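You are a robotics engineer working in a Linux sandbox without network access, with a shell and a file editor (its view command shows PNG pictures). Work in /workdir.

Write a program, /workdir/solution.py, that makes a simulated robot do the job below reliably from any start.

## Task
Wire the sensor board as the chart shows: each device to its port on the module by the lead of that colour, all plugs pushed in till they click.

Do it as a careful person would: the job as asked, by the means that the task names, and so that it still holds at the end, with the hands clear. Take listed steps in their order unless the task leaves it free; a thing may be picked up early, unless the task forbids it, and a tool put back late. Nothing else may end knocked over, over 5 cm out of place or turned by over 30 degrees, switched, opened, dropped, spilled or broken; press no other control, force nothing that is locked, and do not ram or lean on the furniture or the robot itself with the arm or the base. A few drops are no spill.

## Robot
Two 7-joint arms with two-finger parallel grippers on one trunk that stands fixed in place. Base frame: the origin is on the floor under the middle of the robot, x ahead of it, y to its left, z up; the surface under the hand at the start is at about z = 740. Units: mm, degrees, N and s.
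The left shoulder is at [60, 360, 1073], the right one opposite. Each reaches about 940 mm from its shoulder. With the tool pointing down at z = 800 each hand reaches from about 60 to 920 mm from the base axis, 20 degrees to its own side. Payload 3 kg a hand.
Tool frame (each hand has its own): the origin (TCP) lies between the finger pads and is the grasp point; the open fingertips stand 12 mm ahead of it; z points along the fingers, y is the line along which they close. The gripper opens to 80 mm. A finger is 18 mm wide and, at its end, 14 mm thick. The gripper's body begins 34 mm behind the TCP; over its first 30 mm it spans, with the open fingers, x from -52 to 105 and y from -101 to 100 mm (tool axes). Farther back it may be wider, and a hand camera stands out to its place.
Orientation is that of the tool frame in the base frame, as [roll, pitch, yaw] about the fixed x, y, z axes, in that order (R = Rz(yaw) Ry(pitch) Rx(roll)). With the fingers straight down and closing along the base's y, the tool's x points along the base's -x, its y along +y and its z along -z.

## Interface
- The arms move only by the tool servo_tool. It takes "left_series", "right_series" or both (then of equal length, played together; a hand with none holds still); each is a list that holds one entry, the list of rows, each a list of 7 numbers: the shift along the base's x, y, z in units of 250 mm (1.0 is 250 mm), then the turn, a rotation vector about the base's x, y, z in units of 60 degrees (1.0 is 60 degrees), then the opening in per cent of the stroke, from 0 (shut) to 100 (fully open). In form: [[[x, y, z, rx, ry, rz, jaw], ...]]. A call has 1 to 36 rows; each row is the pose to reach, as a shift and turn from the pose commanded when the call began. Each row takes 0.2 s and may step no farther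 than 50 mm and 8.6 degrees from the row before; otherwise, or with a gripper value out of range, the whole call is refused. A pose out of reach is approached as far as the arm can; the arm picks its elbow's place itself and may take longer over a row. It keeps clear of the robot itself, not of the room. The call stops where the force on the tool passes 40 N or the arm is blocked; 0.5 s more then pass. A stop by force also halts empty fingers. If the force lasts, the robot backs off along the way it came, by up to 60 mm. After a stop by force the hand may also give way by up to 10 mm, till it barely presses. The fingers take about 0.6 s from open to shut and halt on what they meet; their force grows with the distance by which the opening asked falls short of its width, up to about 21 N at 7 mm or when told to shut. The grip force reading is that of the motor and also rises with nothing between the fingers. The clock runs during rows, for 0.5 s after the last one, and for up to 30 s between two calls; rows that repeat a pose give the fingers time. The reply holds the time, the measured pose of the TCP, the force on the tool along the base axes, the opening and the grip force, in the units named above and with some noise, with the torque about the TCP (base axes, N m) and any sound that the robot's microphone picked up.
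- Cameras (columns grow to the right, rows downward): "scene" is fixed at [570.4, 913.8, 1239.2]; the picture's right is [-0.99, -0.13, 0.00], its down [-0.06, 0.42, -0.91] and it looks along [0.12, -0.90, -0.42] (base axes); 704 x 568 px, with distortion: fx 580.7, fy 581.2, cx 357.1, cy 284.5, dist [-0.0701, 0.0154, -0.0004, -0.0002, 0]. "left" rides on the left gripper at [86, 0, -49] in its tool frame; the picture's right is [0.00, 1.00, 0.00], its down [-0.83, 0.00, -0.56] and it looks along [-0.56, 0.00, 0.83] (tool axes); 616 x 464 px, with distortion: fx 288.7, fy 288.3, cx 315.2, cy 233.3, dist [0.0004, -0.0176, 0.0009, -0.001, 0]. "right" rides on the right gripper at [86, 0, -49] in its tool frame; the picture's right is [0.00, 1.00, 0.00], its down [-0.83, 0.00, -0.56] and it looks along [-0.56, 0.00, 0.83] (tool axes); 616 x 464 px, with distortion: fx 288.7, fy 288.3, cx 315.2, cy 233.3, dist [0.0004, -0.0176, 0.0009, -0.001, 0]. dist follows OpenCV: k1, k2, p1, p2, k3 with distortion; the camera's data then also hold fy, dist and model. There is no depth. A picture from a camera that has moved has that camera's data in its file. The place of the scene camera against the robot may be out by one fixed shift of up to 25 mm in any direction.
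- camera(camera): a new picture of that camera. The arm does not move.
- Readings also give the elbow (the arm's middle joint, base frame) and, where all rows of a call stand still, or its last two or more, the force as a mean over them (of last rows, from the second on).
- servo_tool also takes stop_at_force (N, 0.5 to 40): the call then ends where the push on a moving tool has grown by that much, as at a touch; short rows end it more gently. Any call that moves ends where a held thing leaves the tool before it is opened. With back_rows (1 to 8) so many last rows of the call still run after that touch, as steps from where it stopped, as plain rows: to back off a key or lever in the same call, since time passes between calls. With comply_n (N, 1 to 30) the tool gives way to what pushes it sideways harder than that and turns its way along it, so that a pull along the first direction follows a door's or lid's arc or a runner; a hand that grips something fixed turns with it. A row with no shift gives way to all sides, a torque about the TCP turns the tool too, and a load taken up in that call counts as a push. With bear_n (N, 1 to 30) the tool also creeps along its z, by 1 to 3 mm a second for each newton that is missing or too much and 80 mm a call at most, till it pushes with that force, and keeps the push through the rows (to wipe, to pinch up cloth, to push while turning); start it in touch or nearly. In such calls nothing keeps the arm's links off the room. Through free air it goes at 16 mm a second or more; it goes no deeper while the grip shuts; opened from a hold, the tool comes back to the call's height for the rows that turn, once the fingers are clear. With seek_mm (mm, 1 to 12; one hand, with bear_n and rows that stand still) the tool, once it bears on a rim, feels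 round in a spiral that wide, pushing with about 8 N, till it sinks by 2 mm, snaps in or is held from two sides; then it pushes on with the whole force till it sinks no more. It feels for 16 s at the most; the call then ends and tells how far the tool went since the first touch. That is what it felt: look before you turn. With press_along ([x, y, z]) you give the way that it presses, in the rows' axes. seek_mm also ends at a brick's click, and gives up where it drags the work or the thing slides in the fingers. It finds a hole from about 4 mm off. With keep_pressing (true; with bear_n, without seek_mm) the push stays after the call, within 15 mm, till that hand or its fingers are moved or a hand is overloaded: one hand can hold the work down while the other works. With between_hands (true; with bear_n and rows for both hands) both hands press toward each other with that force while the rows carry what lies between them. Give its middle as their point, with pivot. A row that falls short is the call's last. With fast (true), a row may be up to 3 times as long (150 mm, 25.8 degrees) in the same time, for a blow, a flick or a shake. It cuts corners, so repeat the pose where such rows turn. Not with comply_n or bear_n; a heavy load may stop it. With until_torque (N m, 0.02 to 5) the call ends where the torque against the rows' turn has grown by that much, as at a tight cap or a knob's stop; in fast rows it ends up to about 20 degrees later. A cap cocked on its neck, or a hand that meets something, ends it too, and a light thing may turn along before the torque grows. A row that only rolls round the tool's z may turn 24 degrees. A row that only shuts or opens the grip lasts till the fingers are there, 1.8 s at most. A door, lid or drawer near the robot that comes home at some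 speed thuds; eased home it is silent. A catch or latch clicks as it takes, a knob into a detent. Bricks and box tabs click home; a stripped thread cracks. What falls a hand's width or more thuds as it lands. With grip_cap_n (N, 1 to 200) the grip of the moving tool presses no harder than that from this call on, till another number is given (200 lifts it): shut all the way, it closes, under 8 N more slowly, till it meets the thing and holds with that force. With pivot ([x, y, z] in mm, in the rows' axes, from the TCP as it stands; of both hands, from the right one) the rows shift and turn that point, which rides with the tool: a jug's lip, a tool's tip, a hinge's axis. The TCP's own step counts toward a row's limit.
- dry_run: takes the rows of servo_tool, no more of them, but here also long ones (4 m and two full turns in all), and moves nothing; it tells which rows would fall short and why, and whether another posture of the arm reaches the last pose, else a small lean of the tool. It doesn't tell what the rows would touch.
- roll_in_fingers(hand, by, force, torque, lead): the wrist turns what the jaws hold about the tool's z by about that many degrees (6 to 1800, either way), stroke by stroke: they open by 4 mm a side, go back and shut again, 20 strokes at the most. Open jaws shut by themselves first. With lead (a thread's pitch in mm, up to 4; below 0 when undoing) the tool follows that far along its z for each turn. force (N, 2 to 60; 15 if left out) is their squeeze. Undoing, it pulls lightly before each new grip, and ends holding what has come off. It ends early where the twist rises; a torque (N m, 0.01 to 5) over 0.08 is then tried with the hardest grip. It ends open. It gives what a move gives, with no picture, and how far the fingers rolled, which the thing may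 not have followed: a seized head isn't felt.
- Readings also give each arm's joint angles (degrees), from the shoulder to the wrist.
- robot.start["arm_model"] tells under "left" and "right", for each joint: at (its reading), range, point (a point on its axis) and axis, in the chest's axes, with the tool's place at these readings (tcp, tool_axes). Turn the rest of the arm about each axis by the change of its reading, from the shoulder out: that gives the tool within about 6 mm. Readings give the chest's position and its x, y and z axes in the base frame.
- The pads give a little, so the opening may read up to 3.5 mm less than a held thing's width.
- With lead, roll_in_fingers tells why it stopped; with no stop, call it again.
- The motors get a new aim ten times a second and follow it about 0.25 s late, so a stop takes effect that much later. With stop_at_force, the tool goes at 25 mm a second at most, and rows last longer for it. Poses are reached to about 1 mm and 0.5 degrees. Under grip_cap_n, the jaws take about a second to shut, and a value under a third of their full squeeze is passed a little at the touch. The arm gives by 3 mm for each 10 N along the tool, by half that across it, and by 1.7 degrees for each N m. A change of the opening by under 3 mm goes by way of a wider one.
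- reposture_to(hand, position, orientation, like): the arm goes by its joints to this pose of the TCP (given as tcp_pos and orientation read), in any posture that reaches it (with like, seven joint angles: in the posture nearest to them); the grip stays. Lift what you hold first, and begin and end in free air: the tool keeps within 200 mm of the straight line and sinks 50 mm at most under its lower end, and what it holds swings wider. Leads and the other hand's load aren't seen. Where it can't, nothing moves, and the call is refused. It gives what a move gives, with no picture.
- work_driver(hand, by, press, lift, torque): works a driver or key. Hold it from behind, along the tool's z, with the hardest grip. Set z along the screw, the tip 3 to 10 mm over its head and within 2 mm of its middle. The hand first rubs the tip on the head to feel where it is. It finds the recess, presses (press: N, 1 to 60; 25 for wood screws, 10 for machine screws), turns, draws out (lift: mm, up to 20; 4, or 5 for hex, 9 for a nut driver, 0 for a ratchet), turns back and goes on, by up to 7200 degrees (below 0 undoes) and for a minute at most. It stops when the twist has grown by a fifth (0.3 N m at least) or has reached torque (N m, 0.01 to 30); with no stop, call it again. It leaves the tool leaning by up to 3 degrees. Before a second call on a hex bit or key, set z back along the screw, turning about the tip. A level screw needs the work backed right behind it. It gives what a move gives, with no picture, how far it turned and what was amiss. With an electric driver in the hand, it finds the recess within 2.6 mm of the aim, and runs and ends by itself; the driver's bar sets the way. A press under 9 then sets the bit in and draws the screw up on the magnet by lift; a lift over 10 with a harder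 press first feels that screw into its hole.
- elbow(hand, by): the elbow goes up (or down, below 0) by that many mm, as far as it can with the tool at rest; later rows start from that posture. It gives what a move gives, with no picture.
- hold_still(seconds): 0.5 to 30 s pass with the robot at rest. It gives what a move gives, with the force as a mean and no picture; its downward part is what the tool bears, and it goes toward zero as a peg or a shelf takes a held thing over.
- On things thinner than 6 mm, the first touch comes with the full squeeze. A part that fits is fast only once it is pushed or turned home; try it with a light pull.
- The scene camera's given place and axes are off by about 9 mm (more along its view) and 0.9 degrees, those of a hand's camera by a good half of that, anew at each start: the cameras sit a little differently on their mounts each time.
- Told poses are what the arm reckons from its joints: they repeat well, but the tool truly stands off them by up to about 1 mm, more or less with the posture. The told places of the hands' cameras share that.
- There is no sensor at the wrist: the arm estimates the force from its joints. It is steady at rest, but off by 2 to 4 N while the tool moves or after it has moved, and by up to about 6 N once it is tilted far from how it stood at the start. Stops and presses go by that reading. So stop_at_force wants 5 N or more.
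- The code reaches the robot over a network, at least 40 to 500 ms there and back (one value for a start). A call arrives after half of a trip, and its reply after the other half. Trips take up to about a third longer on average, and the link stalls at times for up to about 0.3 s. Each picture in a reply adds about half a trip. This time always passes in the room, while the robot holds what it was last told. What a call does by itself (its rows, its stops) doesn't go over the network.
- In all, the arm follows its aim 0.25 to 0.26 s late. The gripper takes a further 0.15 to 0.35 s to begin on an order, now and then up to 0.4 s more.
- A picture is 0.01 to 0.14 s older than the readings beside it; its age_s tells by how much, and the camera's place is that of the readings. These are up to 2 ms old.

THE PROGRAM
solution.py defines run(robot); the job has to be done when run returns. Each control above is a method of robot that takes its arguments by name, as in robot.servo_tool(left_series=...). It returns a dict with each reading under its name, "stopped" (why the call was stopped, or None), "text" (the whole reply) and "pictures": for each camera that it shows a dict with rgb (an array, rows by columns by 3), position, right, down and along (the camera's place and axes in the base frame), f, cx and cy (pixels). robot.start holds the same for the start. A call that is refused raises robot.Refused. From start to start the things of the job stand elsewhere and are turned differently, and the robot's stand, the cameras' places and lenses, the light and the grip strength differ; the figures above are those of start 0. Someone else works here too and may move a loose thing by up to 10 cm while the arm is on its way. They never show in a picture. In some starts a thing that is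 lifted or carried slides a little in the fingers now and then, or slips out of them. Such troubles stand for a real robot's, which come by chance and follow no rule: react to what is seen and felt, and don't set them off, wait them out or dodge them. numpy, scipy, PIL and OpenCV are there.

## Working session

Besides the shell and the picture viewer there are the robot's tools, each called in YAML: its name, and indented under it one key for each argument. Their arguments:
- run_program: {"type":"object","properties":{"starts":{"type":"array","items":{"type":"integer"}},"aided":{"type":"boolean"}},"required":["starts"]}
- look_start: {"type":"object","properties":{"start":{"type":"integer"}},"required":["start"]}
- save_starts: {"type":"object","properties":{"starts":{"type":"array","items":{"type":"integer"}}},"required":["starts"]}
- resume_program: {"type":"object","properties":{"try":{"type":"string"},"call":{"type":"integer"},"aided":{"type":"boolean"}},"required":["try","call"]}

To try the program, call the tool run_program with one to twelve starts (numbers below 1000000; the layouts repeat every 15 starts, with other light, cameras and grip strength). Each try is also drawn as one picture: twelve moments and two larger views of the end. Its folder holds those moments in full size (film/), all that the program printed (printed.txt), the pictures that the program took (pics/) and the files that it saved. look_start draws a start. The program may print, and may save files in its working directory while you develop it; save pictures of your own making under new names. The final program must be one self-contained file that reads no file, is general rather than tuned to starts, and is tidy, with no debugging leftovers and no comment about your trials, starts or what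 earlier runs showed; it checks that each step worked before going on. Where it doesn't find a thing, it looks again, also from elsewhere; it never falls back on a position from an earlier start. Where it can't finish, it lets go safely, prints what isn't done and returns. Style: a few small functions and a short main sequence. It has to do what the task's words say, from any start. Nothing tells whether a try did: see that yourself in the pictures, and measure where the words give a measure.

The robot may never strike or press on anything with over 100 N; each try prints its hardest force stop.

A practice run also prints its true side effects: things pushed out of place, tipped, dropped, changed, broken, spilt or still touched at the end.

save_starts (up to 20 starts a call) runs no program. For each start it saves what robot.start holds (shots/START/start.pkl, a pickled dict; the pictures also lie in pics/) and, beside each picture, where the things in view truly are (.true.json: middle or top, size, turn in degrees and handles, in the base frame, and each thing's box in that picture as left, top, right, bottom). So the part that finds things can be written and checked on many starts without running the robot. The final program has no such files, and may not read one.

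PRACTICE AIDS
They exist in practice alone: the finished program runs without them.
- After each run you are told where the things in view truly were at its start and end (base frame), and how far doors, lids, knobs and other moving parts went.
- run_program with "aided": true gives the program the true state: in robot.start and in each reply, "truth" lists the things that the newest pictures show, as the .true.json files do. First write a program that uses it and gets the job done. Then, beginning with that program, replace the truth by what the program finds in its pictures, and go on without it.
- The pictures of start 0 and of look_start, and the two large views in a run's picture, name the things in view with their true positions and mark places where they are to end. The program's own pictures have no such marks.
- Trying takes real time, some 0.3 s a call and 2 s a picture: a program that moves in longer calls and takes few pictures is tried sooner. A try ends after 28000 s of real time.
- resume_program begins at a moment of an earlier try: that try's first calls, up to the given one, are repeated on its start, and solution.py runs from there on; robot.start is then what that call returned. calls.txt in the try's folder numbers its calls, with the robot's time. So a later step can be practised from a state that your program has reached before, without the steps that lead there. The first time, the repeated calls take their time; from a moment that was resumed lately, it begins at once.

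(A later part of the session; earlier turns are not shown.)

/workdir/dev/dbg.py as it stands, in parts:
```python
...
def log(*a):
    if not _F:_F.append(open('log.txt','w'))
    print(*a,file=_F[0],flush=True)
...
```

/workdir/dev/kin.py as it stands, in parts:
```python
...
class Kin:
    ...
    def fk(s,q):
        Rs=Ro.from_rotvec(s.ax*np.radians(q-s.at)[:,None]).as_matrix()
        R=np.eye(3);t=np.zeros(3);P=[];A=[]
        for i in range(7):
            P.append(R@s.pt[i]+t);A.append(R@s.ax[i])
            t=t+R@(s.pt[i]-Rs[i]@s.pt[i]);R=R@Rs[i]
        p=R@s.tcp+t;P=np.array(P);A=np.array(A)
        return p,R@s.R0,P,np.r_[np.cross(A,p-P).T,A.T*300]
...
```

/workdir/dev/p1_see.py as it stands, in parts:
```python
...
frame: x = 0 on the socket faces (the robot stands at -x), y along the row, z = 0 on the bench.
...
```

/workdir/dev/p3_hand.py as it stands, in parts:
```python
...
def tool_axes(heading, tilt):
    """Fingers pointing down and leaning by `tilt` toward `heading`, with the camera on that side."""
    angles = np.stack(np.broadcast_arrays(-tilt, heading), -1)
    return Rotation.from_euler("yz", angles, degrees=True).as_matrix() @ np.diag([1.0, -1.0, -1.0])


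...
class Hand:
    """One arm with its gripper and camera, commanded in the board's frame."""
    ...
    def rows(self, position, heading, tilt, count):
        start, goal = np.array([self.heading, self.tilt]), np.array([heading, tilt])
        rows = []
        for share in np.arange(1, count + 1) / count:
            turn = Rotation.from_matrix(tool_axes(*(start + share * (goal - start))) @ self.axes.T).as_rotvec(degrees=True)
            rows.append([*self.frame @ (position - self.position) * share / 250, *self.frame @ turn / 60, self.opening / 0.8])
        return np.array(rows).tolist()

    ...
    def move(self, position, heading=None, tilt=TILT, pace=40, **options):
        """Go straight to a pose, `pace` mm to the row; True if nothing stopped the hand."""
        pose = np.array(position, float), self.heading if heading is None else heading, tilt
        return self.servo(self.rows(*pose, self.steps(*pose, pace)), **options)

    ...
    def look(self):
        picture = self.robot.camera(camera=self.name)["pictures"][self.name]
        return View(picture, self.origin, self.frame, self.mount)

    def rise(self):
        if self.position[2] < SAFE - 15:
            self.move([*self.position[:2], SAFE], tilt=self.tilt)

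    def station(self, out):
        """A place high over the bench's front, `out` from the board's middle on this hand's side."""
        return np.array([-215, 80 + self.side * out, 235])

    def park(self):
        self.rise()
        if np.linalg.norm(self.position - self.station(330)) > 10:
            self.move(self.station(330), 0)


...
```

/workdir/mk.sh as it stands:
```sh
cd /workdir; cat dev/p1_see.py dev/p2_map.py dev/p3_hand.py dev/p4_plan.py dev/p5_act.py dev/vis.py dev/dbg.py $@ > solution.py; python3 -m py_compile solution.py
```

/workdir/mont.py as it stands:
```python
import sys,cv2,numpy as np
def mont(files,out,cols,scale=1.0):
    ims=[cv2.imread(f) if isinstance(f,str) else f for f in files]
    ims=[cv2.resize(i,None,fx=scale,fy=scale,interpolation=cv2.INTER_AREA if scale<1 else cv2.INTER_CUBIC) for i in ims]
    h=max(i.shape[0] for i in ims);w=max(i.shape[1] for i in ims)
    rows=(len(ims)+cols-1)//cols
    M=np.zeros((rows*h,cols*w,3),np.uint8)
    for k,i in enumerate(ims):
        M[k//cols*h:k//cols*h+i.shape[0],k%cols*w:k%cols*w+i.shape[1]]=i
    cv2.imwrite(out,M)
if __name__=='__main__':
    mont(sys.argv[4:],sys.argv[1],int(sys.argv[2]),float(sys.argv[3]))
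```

run_program:
  starts: [0]

```text
start 0: the program crashed; ended at 497 s after 250 calls; force stops 1, the hardest at 40 N; side effects: none; picture: runs/011_start0/film.png
truly, at the start (base frame, mm): yellow lead middle [762.0, 215.0, 743.0]; yellow plug middle [797.0, 444.0, 747.0], turned 158.0 degrees; yellow plug middle [708.0, -11.0, 747.0], turned 155.0 degrees; green lead middle [557.0, 108.0, 743.0]; green plug middle [560.0, 340.0, 747.0], turned 166.0 degrees; green plug middle [553.0, -124.0, 747.0], turned 165.0 degrees; purple lead middle [758.0, 74.0, 744.0]; purple plug middle [727.0, 304.0, 747.0], turned 13.0 degrees; purple plug middle [756.0, -158.0, 747.0], turned 179.0 degrees; orange lead middle [601.0, 20.0, 743.0]; orange plug middle [601.0, 252.0, 747.0], turned 155.0 degrees; orange plug middle [599.0, -213.0, 747.0], turned 167.0 degrees; black lead middle [647.0, 84.0, 743.0]; black plug middle [660.0, 316.0, 747.0], turned 164.0 degrees; black plug middle [633.0, -148.0, 747.0], turned 162.0 degrees
truly, at the end (base frame, mm): yellow lead middle [659.0, 214.0, 743.0]; yellow plug middle [672.0, 441.0, 748.0], turned -24.0 degrees; yellow plug middle [676.0, -17.0, 748.0], turned -180.0 degrees; green lead middle [627.0, 229.0, 765.0]; green plug middle [748.0, 303.0, 790.0], turned -76.0 degrees; green plug middle [748.0, 150.0, 790.0], turned 103.0 degrees; purple lead middle [668.0, 81.0, 746.0]; purple plug middle [630.0, 310.0, 747.0], turned -171.0 degrees; purple plug middle [675.0, -149.0, 748.0], turned -11.0 degrees; orange lead middle [633.0, -43.0, 766.0]; orange plug middle [747.0, 66.0, 791.0], turned 155.0 degrees; orange plug middle [747.0, -145.0, 790.0], turned -94.0 degrees; black lead middle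 [634.0, 84.0, 743.0]; black plug middle [614.0, 314.0, 747.0], turned 176.0 degrees; black plug middle [617.0, -147.0, 748.0], turned 132.0 degrees
Traceback (most recent call last):
  File "solution.py", line 868, in run
    step = Scene(hands, board, overview(hands)).next_step()
  File "solution.py", line 948, in _stepped
    s=_next(self);t=describe(s)
  File "solution.py", line 721, in next_step
    for rank, (count, (cost, step)) in enumerate(zip(under, map(self.improve, leads)))]
                                       ~~~~~~~~~^^^^^^^^^^^^^^^^^^^^^^^^^^^^^^^^^^^^^^
  File "solution.py", line 709, in improve
    rakes = [self.rake(end, self.board.low[0] + 55) for end in ends if not self.ready(end)]
             ~~~~~~~~~^^^^^^^^^^^^^^^^^^^^^^^^^^^^^
  File "solution.py", line 681, in rake
    track = track[:np.argmax(np.r_[(touched & ~slack)[:len(track)], True])]
                                    ~~~~~~~~^~~~~~~~
ValueError: operands could not be broadcast together with shapes (14,) (17,)
```

```bash
cd /workdir; cat > st.py <<'EOF'
import sys,glob,cv2,numpy as np
# python3 st.py RUN scale [first last]
R=glob.glob('/workdir/runs/'+sys.argv[1])[0];sc=float(sys.argv[2]);fs=sorted(glob.glob(R+'/d*_step.jpg'))
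if len(sys.argv)>3:fs=[f for f in fs if int(sys.argv[3])<=int(f.split('/')[-1][1:3])<=int(sys.argv[4])]
ims=[cv2.resize(cv2.imread(f),None,fx=sc,fy=sc,interpolation=cv2.INTER_AREA) for f in fs]
h,w=ims[0].shape[:2];cols=max(1,1560//w);rows=-(-len(ims)//cols);M=np.zeros((rows*(h+2),min(cols,len(ims))*(w+2),3),np.uint8)
for k,i in enumerate(ims):M[k//cols*(h+2):k//cols*(h+2)+h,k%cols*(w+2):k%cols*(w+2)+w]=i
cv2.imwrite('/workdir/v/a.png',M)
EOF
python3 st.py 011_start0 0.53; grep -E "STEP|FAR|passed|blocked" runs/011_start0/log.txt | cut -c1-170; grep -A12 "STEP 1 " runs/011_start0/log.txt | cut -c1-150
```

```text
STEP 1 call 35 t61 rake l purple (-28,265) +15 t45 to -74 filled []
STEP 2 call 49 t86 rake l purple (-67,266) +12 t32 to -83 filled []
STEP 3 call 63 t112 rake r purple (-66,-95) +13 t32 to -78 filled []
STEP 4 call 77 t137 rake l yellow (-18,194) +13 t45 to -70 filled []
STEP 5 call 91 t162 rake l yellow (-49,268) +17 t32 to -108 filled []
STEP 6 call 105 t190 rake l yellow (-59,354) +19 t45 to -107 filled []
  110 l [-63.7 354.9  69.8] h-0 E32.9 F [0 0 2] g0.0 q [  -1   42    2  126    2  -33 -182]   FAR
  112 l [-41.4 354.6  24.1] h-0 E13.2 F [-1  0  2] g0.0 q [   4   51   -4  118   -2  -33 -175]   FAR
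  113 l [-40.6 355.   17. ] h-0 E6.2 F [1 1 2] g0.0 q [   2   52   -2  117    0  -33 -178]   FAR
  115 l [-42.5 354.8  17.3] h-0 E67.4 F [1 1 3] g0.0 q [   2   52   -2  117   -1  -33 -178]   FAR
STEP 7 call 120 t220 rake l yellow (-63,339) +21 t32 to -115 filled []
STEP 8 call 134 t247 wire green 2 filled []
  135 l [-214.   386.9  234.7] h0 E23.1 F [-1  1  0] g0.0 q [ 163    6 -160  155   34   -1 -210]   FAR
STEP 9 call 171 t324 drag r orange plug (-166,-211) h-89 by (-52,-103) 0 filled [1, 3]
  178 r [-166.2 -208.1   12.6] h-90 E0.5 F [ 0 -1  1] g17.7 q [-12  39  25 120 -35  28 -50] the force on the tool passed its limit at 40  
STEP 10 call 183 t350 drag r orange plug (-167,-211) h-89 by (-51,-93) -1 filled [1, 3]
STEP 11 call 198 t384 drag r orange plug (-218,-309) h-90 by (0,-15) 0 filled [1, 3]
STEP 12 call 213 t416 wire orange 2 filled [1, 3]
STEP 1 call 35 t61 rake l purple (-28,265) +15 t45 to -74 filled []
  36 r [-215.3 -249.8  235.7] h0 E0.8 F [3 0 0] g79.9 q [  -4   -5   10  151  -48    4 -127]   
  37 l [-73.2 264.9 135.1] h0 E0.5 F [ 0 -1  2] g0.0 q [ -15   29   18  118  -79    8 -104]   
  39 l [-37.6 266.1 100. ] h0 E1.1 F [-2 -2  1] g0.0 q [ -16   39   22  106 -131   14  -58]   
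  40 l [-37.8 264.8  36.6] h-0 E0.4 F [0 1 2] g0.0 q [ -17   48   24  102 -140   18  -52]   
  41 l [-15.5 264.9  22.7] h-0 E0.3 F [0 0 2] g0.0 q [ -16   52   22   96 -138   16  -55]   
  42 l [-15.7 265.   15.5] h-0 E4.7 F [ 0 -2  3] g0.0 q [ -16   54   22   95 -138   16  -54] the force on the tool changed by as much as   
  43 l [-18.6 264.6  16.3] h-0 E0.5 F [0 0 2] g0.0 q [ -16   53   23   96 -139   18  -54]   
  44 l [-76.6 265.   16.8] h0 E0.5 F [ 0 -1  1] g0.0 q [ -20   47   26  110 -147   23  -45]   
  45 l [-75.8 265.5  40.9] h-0 E1.3 F [1 2 1] g0.0 q [ -19   43   26  110 -144   20  -46]   
  46 l [-76.8 265.5 135.6] h-0 E1.2 F [-1  1  0] g0.0 q [ -17   30   22  115 -131   12  -54]   
  47 both [-213.6  259.7  234.7] h0 E1.5 g0.0 F[0 1 0] [-214.4 -100.1  235.3] h0 E0.6 g79.9 F[ 2 -1 -1]   
STEP 2 call 49 t86 rake l purple (-67,266) +12 t32 to -83 filled []
```

View /workdir/v/a.png

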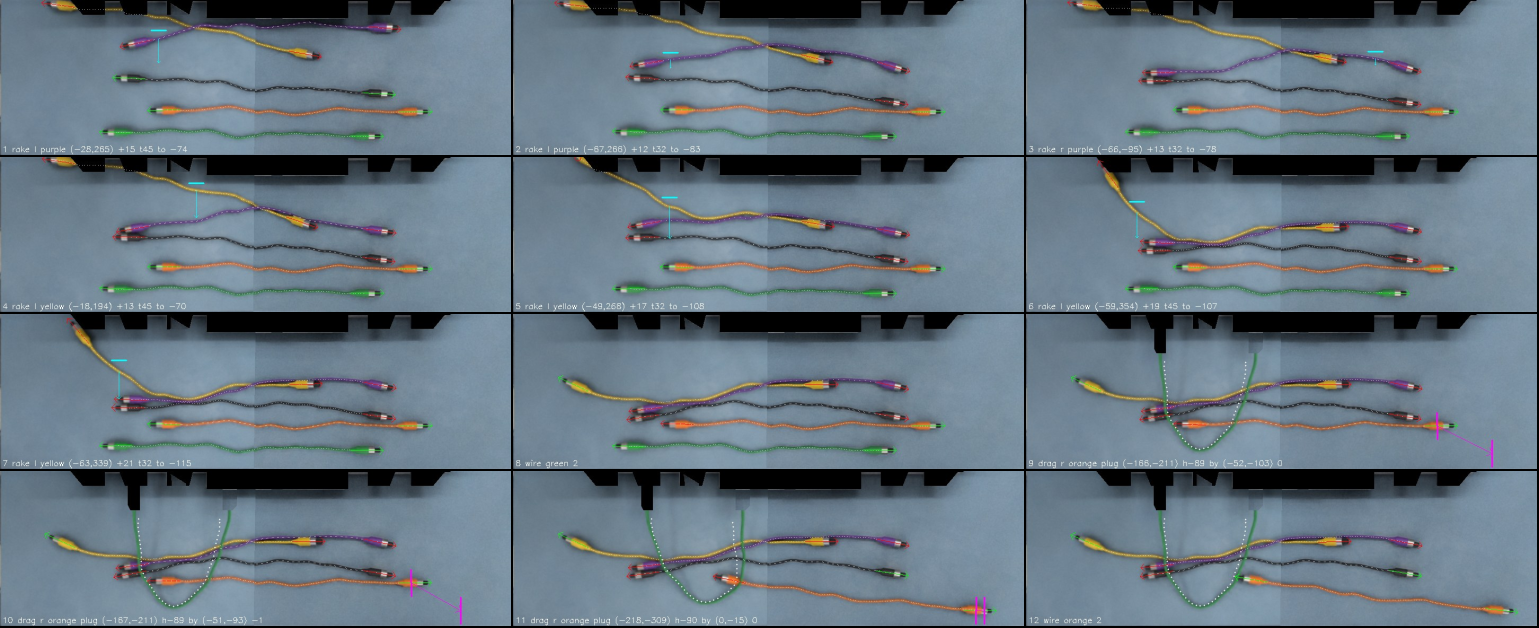

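```bash
cd /workdir; L=runs/011_start0/log.txt; grep -A9 "STEP 9 " $L | cut -c1-140; grep -A13 "STEP 10 " $L | tail -9| cut -c1-140; grep -E "^  (92|104|106|108|109|119|121|123|125|131|135|136|139) " $L | cut -c1-120; python3 - <<'EOF'
import pickle,numpy as np
m=pickle.load(open('/workdir/shots/0/start.pkl','rb'))['arm_model']
for h in m:print(h,m[h]['range'],m[h]['at'])
EOF
```

```text
STEP 9 call 171 t324 drag r orange plug (-166,-211) h-89 by (-52,-103) 0 filled [1, 3]
  172 l [-215.3  409.3  235.1] h-0 E0.8 F [-1  0  0] g28.2 q [-125   13  109  152  -50    2 -150]   
  173 r [-167.1 -167.3  134.6] h-89 E0.6 F [2 0 1] g27.9 q [  6  30  24 109 -44  68 -36]   
  175 r [-165.7 -208.2   70. ] h-90 E0.1 F [ 1 -2  0] g22.1 q [-16  32  30 123 -30  32 -53]   
  176 r [-165.6 -208.1   30.7] h-90 E0.7 F [ 0 -1  1] g22.1 q [-13  37  26 121 -34  29 -51]   
  177 r [-165.8 -208.3   12.5] h-90 E4.5 F [ 1 -1  2] g22.1 q [-12  39  24 120 -35  27 -50] the force on the tool changed by as much as   
  178 r [-166.2 -208.1   12.6] h-90 E0.5 F [ 0 -1  1] g17.7 q [-12  39  25 120 -35  28 -50] the force on the tool passed its limit at 40  
  179 r [-166.1 -208.1   12.7] h-90 E0.1 F [0 0 2] g25.8 q [-12  39  25 120 -35  28 -50]   
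  180 r [-166.5 -208.3  135.2] h-90 E0.5 F [1 0 0] g25.8 q [-20  23  36 125 -22  38 -58]   
  181 both [-214.4  260.2  234.4] h0 E0.9 g28.2 F[-1  0  0] [-214.6  -99.8  234.2] h-0 E0.9 g25.8 F[ 2 -2 -2]   
  189 r [-165.6 -208.7   12.4] h-90 E4.5 F [ 2 -2  0] g21.8 q [-19  42  32 119 -44  31 -44] the force on the tool changed by as much as   
  190 r [-165.7 -208.6   12.4] h-90 E0.1 F [ 2 -2  0] g13.9 q [-19  42  32 119 -44  31 -44]   
  191 r [-166.4 -208.5   17.7] h-90 E1.0 F [ 3 -1  0] g13.9 q [-20  41  32 120 -44  31 -45]   
  192 r [-217.8 -302.4   18. ] h-91 E0.7 F [2 0 0] g13.9 q [-30  34  30 134 -46  23 -49]   
  193 r [-217.9 -302.3   13.1] h-91 E0.2 F [ 2 -2  0] g13.9 q [-29  34  29 133 -46  22 -49]   
  194 r [-217.9 -302.3   13.2] h-91 E0.1 F [ 2 -2  1] g25.8 q [-29  34  29 133 -46  22 -49]   
  195 r [-218.2 -302.5  134.8] h-92 E0.4 F [ 2 -2  0] g25.8 q [-47  17  52 138 -24  34 -65]   
  196 both [-215.2  260.   234.9] h0 E0.2 g28.2 F[-1  0  2] [-215.4  -99.3  235.4] h0 E0.9 g25.8 F[ 2 -1 -1]   
STEP 11 call 198 t384 drag r orange plug (-218,-309) h-90 by (0,-15) 0 filled [1, 3]
  92 r [-215.2 -250.3  234.5] h0 E0.6 F [ 0  0 -1] g0.0 q [  -4   -5   10  151  -51    3 -124]   
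  106 r [-215.7 -248.9  234. ] h-0 E1.6 F [ 2 -1  0] g0.0 q [  -3   -5   10  151  -49    4 -125]   
  109 l [-64.4 353.3  99.8] h-0 E1.2 F [-1  0  2] g0.0 q [  22   41  -28  127  -24  -33 -147]   
  121 r [-215.6 -250.5  234.8] h0 E0.8 F [ 2  1 -1] g0.0 q [  -2   -5    8  151  -47    3 -127]   
  125 l [-65.5 339.   37.3] h-0 E0.9 F [-1  1  2] g0.0 q [   2   42    2  122   10  -17 -187]   
  131 l [-118.6  339.7  134.2] h-0 E1.0 F [0 0 2] g0.0 q [   4   22   -1  138    5  -12 -182]   
  135 l [-214.   386.9  234.7] h0 E23.1 F [-1  1  0] g0.0 q [ 163    6 -160  155   34   -1 -210]   FAR
  136 r [-215.2 -250.   235.3] h-0 E0.3 F [ 3  0 -2] g0.0 q [  -2   -5    8  151  -50    3 -125]   
  139 l [-204.4  331.7   70. ] h89 E0.2 F [0 0 2] g22.1 q [ 78  53 -61 131  28  35 -92]   
left [[-164.0, 164.0], [-99.0, 99.0], [-164.0, 164.0], [6.0, 174.0], [-164.0, 164.0], [-33.0, 179.0], [-209.0, 119.0]] [6.17, -8.75, 5.69, 124.39, 0.95, 64.3, 11.34]
right [[-164.0, 164.0], [-99.0, 99.0], [-164.0, 164.0], [6.0, 174.0], [-164.0, 164.0], [-33.0, 179.0], [-209.0, 119.0]] [13.6, 3.52, 4.71, 100.46, -0.31, 76.02, 18.42]
```

```bash
cd /workdir; cat > dev/x3.py <<'EOF'
def run(robot):
    L,R=hands=[Hand(robot,'left'),Hand(robot,'right')]
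    R.move([-160,-250,235],-90,20);L.move([-160,260,235],90,20);L.move(L.station(180),0)
    def pose(h,p,hd,t):
        return dict(hand=h.name,position=(h.origin+h.frame@p).tolist(),orientation=Rotation.from_matrix(h.frame@tool_axes(hd,t)).as_euler('xyz',degrees=True).tolist())
    for like in ([-60,25,60,150,-85,25,-105],[-60,45,65,150,-90,40,-90]):
        for y,t in ((354,45),(440,45),(375,32),(100,45)):
            t0=L.reply['t'];L.reply=robot.reposture_to(**pose(L,L.station(180),0,32),like=like)
            log('rep',np.round(L.reply['left_joint angles']),L.reply['left_elbow'],'%.1f'%(L.reply['t']-t0),L.position)
            if y==354:
                d=robot.dry_run(left_series=[L.rows(np.array([-70.,y,40]),0,t,10)]);log(d.keys(),d['text'][:300])
                d=robot.dry_run(left_series=[L.rows(np.array([-70.,-500,40]),0,t,4)]);log(d['text'][:500])
            L.move([-110,y,135],0);L.move([-70,y,100],0,t);L.move([-70,y,35],0,t);L.move([-190,y,35],0,t);L.move([-190,y,135],0,t);L.move(L.station(180),0)
    L.park();L.move([-200,330,135],90);L.move([-200,330,40],90);L.move([-300,330,75],90);L.move([-300,330,170],90);L.move([-180,375,170],0);L.move([-100,375,120],0);L.move([-65,375,57],0);L.rise();L.park()
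EOF
sh mk.sh dev/x3.py
```

```text
(no output)
```

run_program:
  starts: [0]

```text
start 0: the program ran to its end; ended at 124 s after 73 calls; force stops 0; side effects: spray tipped; spray on the floor; pens pen3 was pushed out of place; pens pencil5 was pushed out of place; pens pencil2 was pushed out of place; spray was pushed out of place; picture: runs/012_start0/film.png
truly, at the start (base frame, mm): yellow lead middle [762.0, 215.0, 743.0]; yellow plug middle [797.0, 444.0, 747.0], turned 158.0 degrees; yellow plug middle [708.0, -11.0, 747.0], turned 155.0 degrees; green lead middle [557.0, 108.0, 743.0]; green plug middle [560.0, 340.0, 747.0], turned 166.0 degrees; green plug middle [553.0, -124.0, 747.0], turned 165.0 degrees; purple lead middle [758.0, 74.0, 744.0]; purple plug middle [727.0, 304.0, 747.0], turned 13.0 degrees; purple plug middle [756.0, -158.0, 747.0], turned 179.0 degrees; orange lead middle [601.0, 20.0, 743.0]; orange plug middle [601.0, 252.0, 747.0], turned 155.0 degrees; orange plug middle [599.0, -213.0, 747.0], turned 167.0 degrees; black lead middle [647.0, 84.0, 743.0]; black plug middle [660.0, 316.0, 747.0], turned 164.0 degrees; black plug middle [633.0, -148.0, 747.0], turned 162.0 degrees
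truly, at the end (base frame, mm): yellow lead middle [762.0, 215.0, 743.0]; yellow plug middle [797.0, 444.0, 747.0], turned 158.0 degrees; yellow plug middle [708.0, -11.0, 747.0], turned 155.0 degrees; green lead middle [557.0, 108.0, 743.0]; green plug middle [560.0, 340.0, 747.0], turned 166.0 degrees; green plug middle [553.0, -124.0, 747.0], turned 165.0 degrees; purple lead middle [758.0, 74.0, 744.0]; purple plug middle [727.0, 304.0, 747.0], turned 13.0 degrees; purple plug middle [756.0, -158.0, 747.0], turned 179.0 degrees; orange lead middle [601.0, 20.0, 743.0]; orange plug middle [601.0, 252.0, 747.0], turned 155.0 degrees; orange plug middle [599.0, -213.0, 747.0], turned 167.0 degrees; black lead middle [647.0, 84.0, 743.0]; black plug middle [660.0, 316.0, 747.0], turned 164.0 degrees; black plug middle [633.0, -148.0, 747.0], turned 162.0 degrees; thumb nut middle [610.0, -495.0, 753.0], turned -90.0 degrees
```

```bash
cd /workdir; sed -E 's/ F \[[^]]*\] g[0-9.]+//; s/  +/ /g' runs/012_start0/log.txt | awk 'NR>3' | cut -c1-420 | grep -v -E "\[-1(89|90)\.[0-9]* +[0-9.]+ +13[45]"
```

```text
rep [ -91. 39. 99. 147. -90. 37. -104.] [138.8, 548.1, 1328.0] 4.2 [-214.7 259.9 235.2]
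dict_keys(['stopped', 'text', 'every row is in reach', 'pictures']) every row is in reach
left hand would fall short: row 3, 4 (row 3: the arm would meet the other arm; short by 196.0 mm and 3.0 degrees; no clear posture reaches the last pose from here)
 4 l [-110.9 354.2 133.9] h0 E1.4 q [ -70 50 67 127 -106 32 -109] 
 5 l [-69.3 353.9 100.9] h0 E1.1 q [ -66 61 63 120 -135 33 -91] 
 6 l [-70.5 353.6 34.9] h-0 E0.6 q [ -63 69 58 116 -145 34 -88] 
 7 l [-189.3 354.3 35.6] h-0 E1.0 q [ -77 64 60 138 -156 40 -78] 
 8 l [-191. 353.9 134.6] h0 E1.1 q [ -85 50 74 143 -139 34 -83] 
 9 l [-214.3 260.5 234.7] h0 E0.9 q [ -91 37 99 147 -90 36 -104] 
rep [ -91. 38. 99. 147. -90. 37. -104.] [139.0, 547.1, 1329.0] 1.1 [-214.2 260.1 234.7]
 10 l [-110.4 439.1 134.7] h-0 E1.0 q [ -79 53 66 126 -102 28 -122] 
 11 l [-70.6 440.2 100.8] h0 E1.0 q [ -75 65 63 118 -134 27 -102] 
 12 l [-70. 439.9 35. ] h0 E0.1 q [ -73 74 59 113 -143 28 -100] 
 13 l [-187. 439.9 35.4] h-0 E3.0 q [ -89 69 60 134 -155 32 -92] the arm was blocked (forearm on something ou 
 15 l [-215. 260. 234.2] h-0 E0.8 q [ -91 39 99 147 -91 37 -104] 
rep [ -91. 39. 99. 147. -91. 37. -104.] [139.0, 549.0, 1327.0] 1.0 [-215.1 260.2 235.1]
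 16 l [-110.1 373.6 134.8] h-0 E1.4 q [ -72 50 66 127 -104 30 -112] 
 17 l [-69.9 376. 99.8] h0 E1.0 q [ -65 58 61 118 -107 32 -114] 
 18 l [-70. 374.9 34.9] h-0 E0.1 q [ -61 65 56 114 -117 32 -109] 
 19 l [-190.3 375. 35.3] h0 E0.4 q [ -75 58 58 135 -132 33 -94] 
 20 l [-188.9 375.9 134.4] h-0 E1.5 q [ -83 42 70 140 -112 26 -102] 
 21 l [-216.1 260.1 235.7] h0 E1.3 q [ -93 33 100 147 -88 32 -104] 
rep [ -91. 38. 99. 147. -90. 36. -105.] [138.2, 545.1, 1331.0] 1.4 [-214.4 260.4 235.6]
 22 l [-110.5 99.6 134.4] h0 E0.9 q [ -35 52 65 117 -101 47 -90] 
 23 l [-70.1 99.8 100.2] h-0 E0.3 q [ -30 57 58 112 -125 46 -75] 
 24 l [-70.1 100.2 35.7] h0 E0.7 q [ -26 64 53 108 -131 47 -72] 
 25 l [-190. 99.7 34.7] h-0 E0.4 q [ -30 56 56 129 -136 55 -58] 
 27 l [-214.8 259.3 235.5] h-0 E0.9 q [ -92 33 100 147 -88 32 -105] 
rep [ -86. 62. 99. 148. -100. 58. -107.] [158.9, 628.1, 1231.0] 1.8 [-215.4 260.1 235.7]
dict_keys(['stopped', 'text', 'every row is in reach', 'pictures']) every row is in reach
left hand would fall short: row 3, 4 (row 3: the arm would meet the other arm; short by 196.0 mm and 3.0 degrees; no clear posture reaches the last pose from here)
 28 l [-109.7 353.9 134.5] h0 E0.6 q [ -78 70 77 129 -112 49 -116] 
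 29 l [-69.8 353.9 100. ] h0 E0.2 q [ -74 77 71 122 -137 44 -104] 
 30 l [-70.2 353. 34.7] h0 E1.1 q [ -71 83 66 118 -145 43 -102] 
 31 l [-135.4 346.3 37.4] h-1 E55.2 q [ -77 77 64 130 -150 44 -95] the arm was blocked (forearm on something ou 
 33 l [-214.2 260.7 234.4] h0 E1.2 q [ -87 58 98 147 -98 54 -105] 
rep [ -87. 56. 99. 147. -98. 53. -105.] [153.0, 610.9, 1260.0] 1.9 [-215.1 260.5 235.5]
 34 l [-110.2 439.1 133.9] h-0 E1.4 q [ -85 65 73 127 -107 39 -126] 
 35 l [-69.3 440.4 101. ] h0 E1.3 q [ -80 75 69 119 -133 34 -112] 
 36 l [-70.7 439.9 34.3] h0 E1.0 q [ -78 82 64 115 -142 34 -110] 
 37 l [-82.4 432. 34. ] h-1 E107.9 q [ -77 79 62 117 -143 32 -106] the arm was blocked (forearm on something ou heard: thud 
 39 l [-215.5 259.4 234.9] h0 E0.8 q [ -88 50 98 147 -96 47 -104] 
rep [ -89. 49. 98. 147. -95. 46. -104.] [147.0, 588.0, 1290.1] 1.0 [-215.2 260.1 234.6]
 40 l [-109.8 374.7 135. ] h-0 E0.4 q [ -76 58 71 128 -107 37 -115] 
 41 l [-70. 374.7 99.9] h-0 E0.3 q [ -69 64 66 119 -110 37 -116] 
 42 l [-69.8 375.7 35.7] h0 E1.0 q [ -65 70 60 114 -119 37 -112] 
 43 l [-190.7 374.8 34.7] h0 E0.8 q [ -79 63 62 136 -131 37 -99] 
 45 l [-215.1 259.9 234.7] h-0 E0.3 q [ -89 44 99 147 -93 42 -104] 
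rep [ -90. 44. 99. 147. -93. 41. -104.] [143.0, 569.1, 1310.1] 1.1 [-214.9 260.2 234.6]
 46 l [-110.8 100. 135.2] h0 E0.8 q [ -37 54 67 117 -103 50 -90] 
 47 l [-69.4 99.6 100.3] h-0 E0.8 q [ -31 59 60 112 -125 48 -78] 
 48 l [-70.1 100.2 35.1] h0 E0.2 q [ -28 66 55 108 -133 49 -73] 
 49 l [-189.6 100.4 34.9] h0 E0.6 q [ -32 58 58 130 -137 58 -59] 
 51 l [-214.7 259.9 234.7] h0 E0.4 q [ -90 39 99 147 -91 38 -104] 
 52 l [-215.2 410.9 234.8] h-0 E0.9 q [-111 47 96 148 -90 32 -126] 
 53 l [-199.9 328.9 135. ] h90 E1.1 q [-52 38 68 127 -71 75 -31] 
 54 l [-199.9 330.8 40.2] h90 E0.8 q [-43 48 56 124 -81 72 -24] 
 55 l [-299.9 329.6 74.9] h90 E0.4 q [-57 36 68 144 -77 68 -18] 
 56 l [-300.1 330.4 169.8] h90 E0.5 q [-79 28 95 146 -63 71 -30] 
 57 l [-179.6 375.2 170.2] h0 E0.5 q [ -89 45 78 141 -104 30 -111] 
 58 l [-100.3 375.4 120.8] h0 E0.9 q [ -72 55 66 125 -108 33 -113] 
 59 l [-65.2 374.6 56.8] h-0 E0.5 q [ -63 65 59 115 -114 33 -112] 
 60 l [-65. 374. 134.2] h-0 E1.0 q [ -68 57 66 119 -102 35 -118] 
 61 l [-213.7 410.3 234.3] h-0 E1.5 q [-111 43 96 148 -88 29 -126] 
```

```bash
cd /workdir; ls runs/012_start0/film | tr '\n' ' '; python3 - <<'EOF'
import json,glob
for s in range(15):
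    seen={}
    for f in glob.glob(f'/workdir/shots/{s}/pics/*.true.json'):
        for t in json.load(open(f))['things']:
            if 'plug' not in t['name'] and 'lead' not in t['name']:seen[t['name']]=(t.get('centre') or t.get('top'),t.get('size'))
    if s<3:print(s,seen)
EOF
python3 mont.py v/a.png 2 1 runs/011_start0/pics/000_left.png runs/011_start0/pics/000_right.png
```

```text
00_0s.png 01_15s.png 02_26s.png 03_32s.png 04_45s.png 05_58s.png 06_71s.png 07_83s.png 08_94s.png 09_100s.png 10_117s.png 11_124s.png 0 {}
1 {}
2 {}
```

View /workdir/runs/012_start0/film.png

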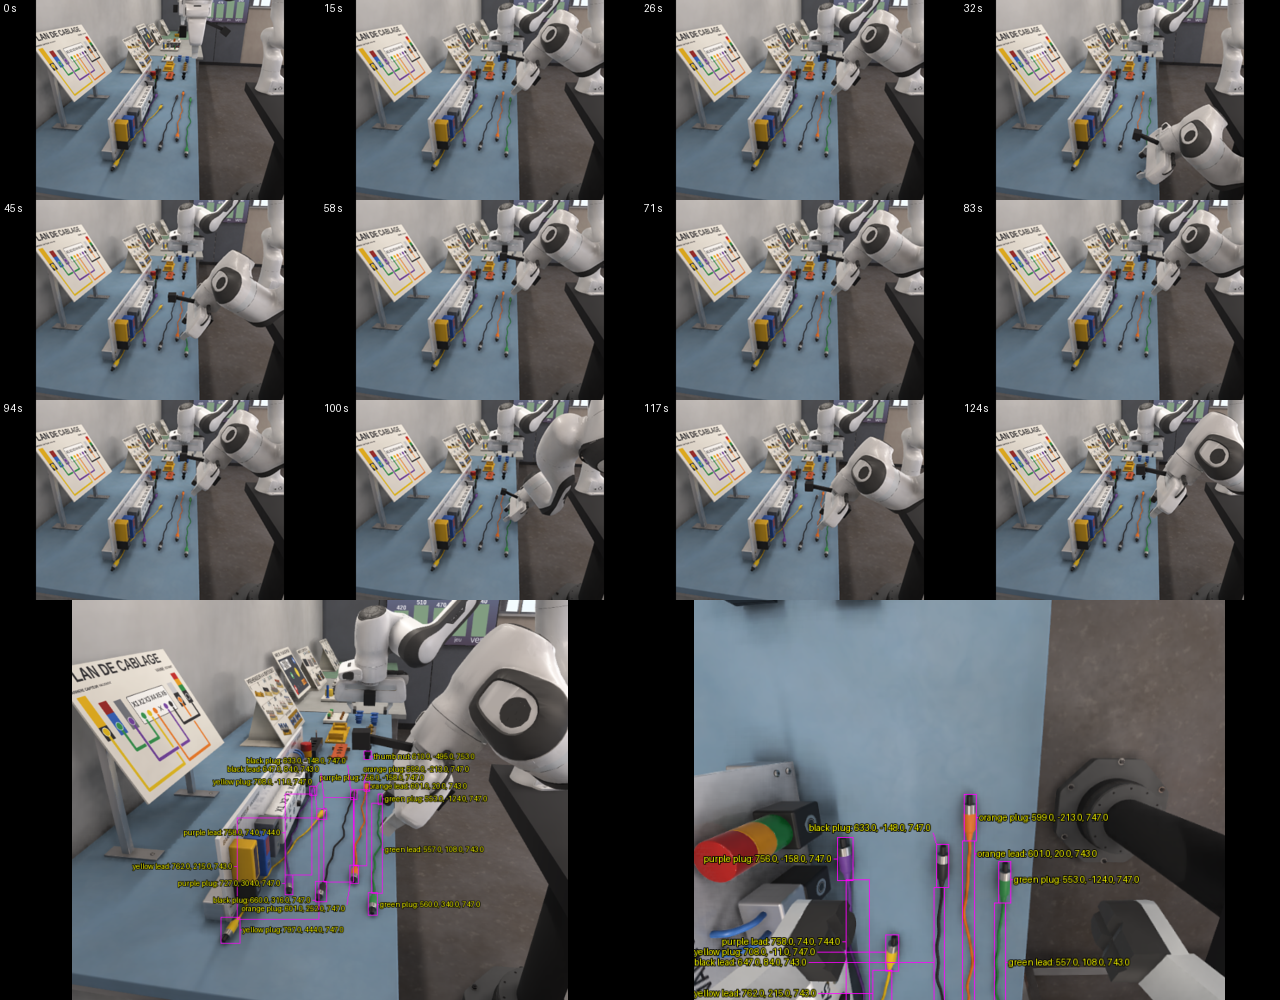

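View /workdir/v/a.png

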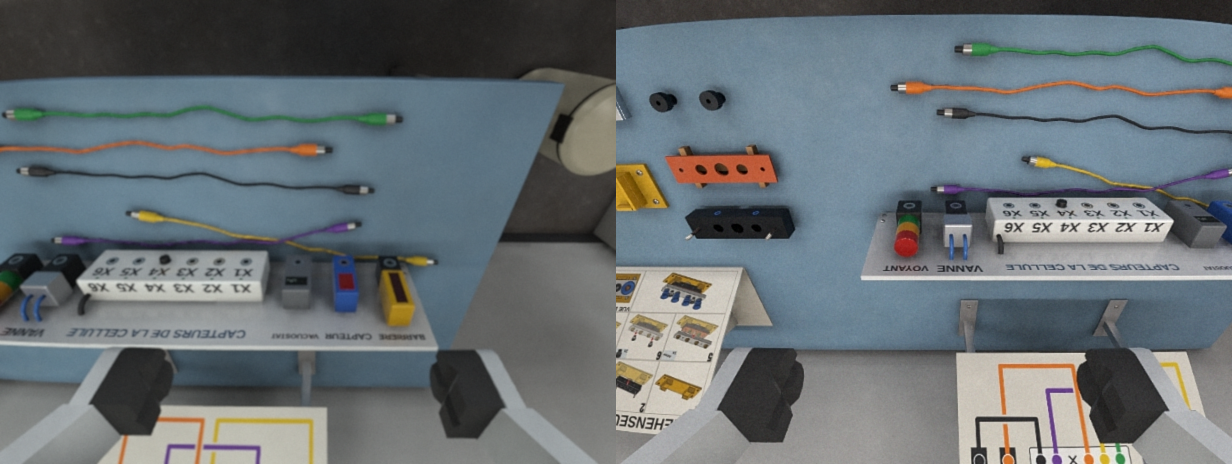

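```bash
cd /workdir; cat > dev/x3.py <<'EOF'
def run(robot):
    L,R=hands=[Hand(robot,'left'),Hand(robot,'right')]
    for h in hands:
        h.move([-300,330*h.side,400],h.side*135,45);h.look()
        h.move([-300,330*h.side,400],h.side*135,75);h.look()
EOF
sh mk.sh dev/x3.py; cat > dev/t15.py <<'EOF'
import sys;sys.path.insert(0,'dev')
from kin import *
K=Kin('left')
for q in ([-89,69,60,134,-155,32,-92],[-77,77,64,130,-150,44,-95],[-77,79,62,117,-143,32,-106],[-77,64,60,138,-156,40,-78],[-71,83,66,118,-145,43,-102],[-111,47,96,148,-90,32,-126],[-144,9,132,156,-24,-2,-170]):
    P=K.fk(np.array(q,float))[2];print(q,'elbow',P[3],'wrist',P[5],'tcp',K.fk(np.array(q,float))[0])
EOF
python3 dev/t15.py
```

```text
[-89, 69, 60, 134, -155, 32, -92] elbow [ 137.  668. 1148.] wrist [423. 530. 918.] tcp [572. 441. 774.]
[-77, 77, 64, 130, -150, 44, -95] elbow [ 203.  651. 1109.] wrist [475. 440. 919.] tcp [626. 353. 778.]
[-77, 79, 62, 117, -143, 32, -106] elbow [ 202.  653. 1095.] wrist [514. 514. 901.] tcp [674. 424. 771.]
[-77, 64, 60, 138, -156, 40, -78] elbow [ 198.  638. 1174.] wrist [435. 443. 931.] tcp [569. 354. 773.]
[-71, 83, 66, 118, -145, 43, -102] elbow [ 235.  636. 1078.] wrist [532. 440. 913.] tcp [693. 356. 780.]
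[-111, 47, 96, 148, -90, 32, -126] elbow [  56.  600. 1295.] wrist [ 391.  486. 1123.] tcp [547. 415. 978.]
[-144, 9, 132, 156, -24, -2, -170] elbow [ 100.  407. 1394.] wrist [ 365.  427. 1105.] tcp [550. 410. 977.]
```

run_program:
  starts: [1]

```text
start 1: the program ran to its end; ended at 11 s after 8 calls; force stops 0; side effects: none; picture: runs/013_start1/film.png
truly, at the start (base frame, mm): yellow lead middle [740.0, 16.0, 743.0]; yellow plug middle [736.0, 248.0, 747.0], turned 156.0 degrees; yellow plug middle [742.0, -217.0, 747.0], turned 168.0 degrees; green lead middle [615.0, 198.0, 744.0]; green plug middle [672.0, 422.0, 747.0], turned 151.0 degrees; green plug middle [543.0, -23.0, 747.0], turned -180.0 degrees; purple lead middle [629.0, 122.0, 744.0]; purple plug middle [617.0, 353.0, 747.0], turned 5.0 degrees; purple plug middle [626.0, -111.0, 747.0], turned -179.0 degrees; orange lead middle [586.0, 23.0, 743.0]; orange plug middle [588.0, 254.0, 747.0], turned 141.0 degrees; orange plug middle [594.0, -210.0, 747.0], turned 163.0 degrees; black lead middle [698.0, 123.0, 743.0]; black plug middle [721.0, 355.0, 747.0], turned 162.0 degrees; black plug middle [674.0, -108.0, 747.0], turned 160.0 degrees
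truly, at the end (base frame, mm): yellow lead middle [740.0, 16.0, 743.0]; yellow plug middle [736.0, 248.0, 747.0], turned 156.0 degrees; yellow plug middle [742.0, -217.0, 747.0], turned 168.0 degrees; green lead middle [615.0, 198.0, 744.0]; green plug middle [672.0, 422.0, 747.0], turned 151.0 degrees; green plug middle [543.0, -23.0, 747.0], turned -180.0 degrees; purple lead middle [629.0, 122.0, 744.0]; purple plug middle [617.0, 353.0, 747.0], turned 5.0 degrees; purple plug middle [626.0, -111.0, 747.0], turned -179.0 degrees; orange lead middle [586.0, 23.0, 743.0]; orange plug middle [588.0, 254.0, 747.0], turned 141.0 degrees; orange plug middle [594.0, -210.0, 747.0], turned 163.0 degrees; black lead middle [698.0, 123.0, 743.0]; black plug middle [721.0, 355.0, 747.0], turned 162.0 degrees; black plug middle [674.0, -108.0, 747.0], turned 160.0 degrees; spray bottle trigger middle [307.0, 730.0, 1155.0], turned to -0.0 degrees (shut 0.0, open 20.0)
truly, parts that move: spray bottle trigger turns from 0 (shut) to 20 (open) degrees: -0 at the start, -0 to -0 on the way, -0 at the end
```

```bash
cd /workdir; R=runs/013_start1/pics; python3 mont.py v/a.png 2 1 $(ls $R/*.png | grep -v 000_); for f in $(ls $R/*.json | grep -v 000_| grep -v true); do cut -c1-150 $f; echo; done
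```

```text
{"position": [440.6, 349.5, 1235.0], "right": [0.7049, 0.7093, -0.0024], "down": [0.6961, -0.6923, -0.1899], "along": [-0.1364, 0.1322, -0.9818], "f":

{"position": [477.3, 312.6, 1235.8], "right": [0.7092, 0.705, 0.0026], "down": [0.5357, -0.5366, -0.6521], "along": [-0.4582, 0.4638, -0.7582], "f": 2

{"position": [441.2, -347.6, 1234.8], "right": [-0.7058, 0.7084, 0.0033], "down": [0.6956, 0.6938, -0.1868], "along": [-0.1346, -0.1295, -0.9824], "f"

{"position": [477.6, -312.5, 1235.2], "right": [-0.7088, 0.7054, -0.0003], "down": [0.5352, 0.5375, -0.6516], "along": [-0.4595, -0.4621, -0.7585], "f
```

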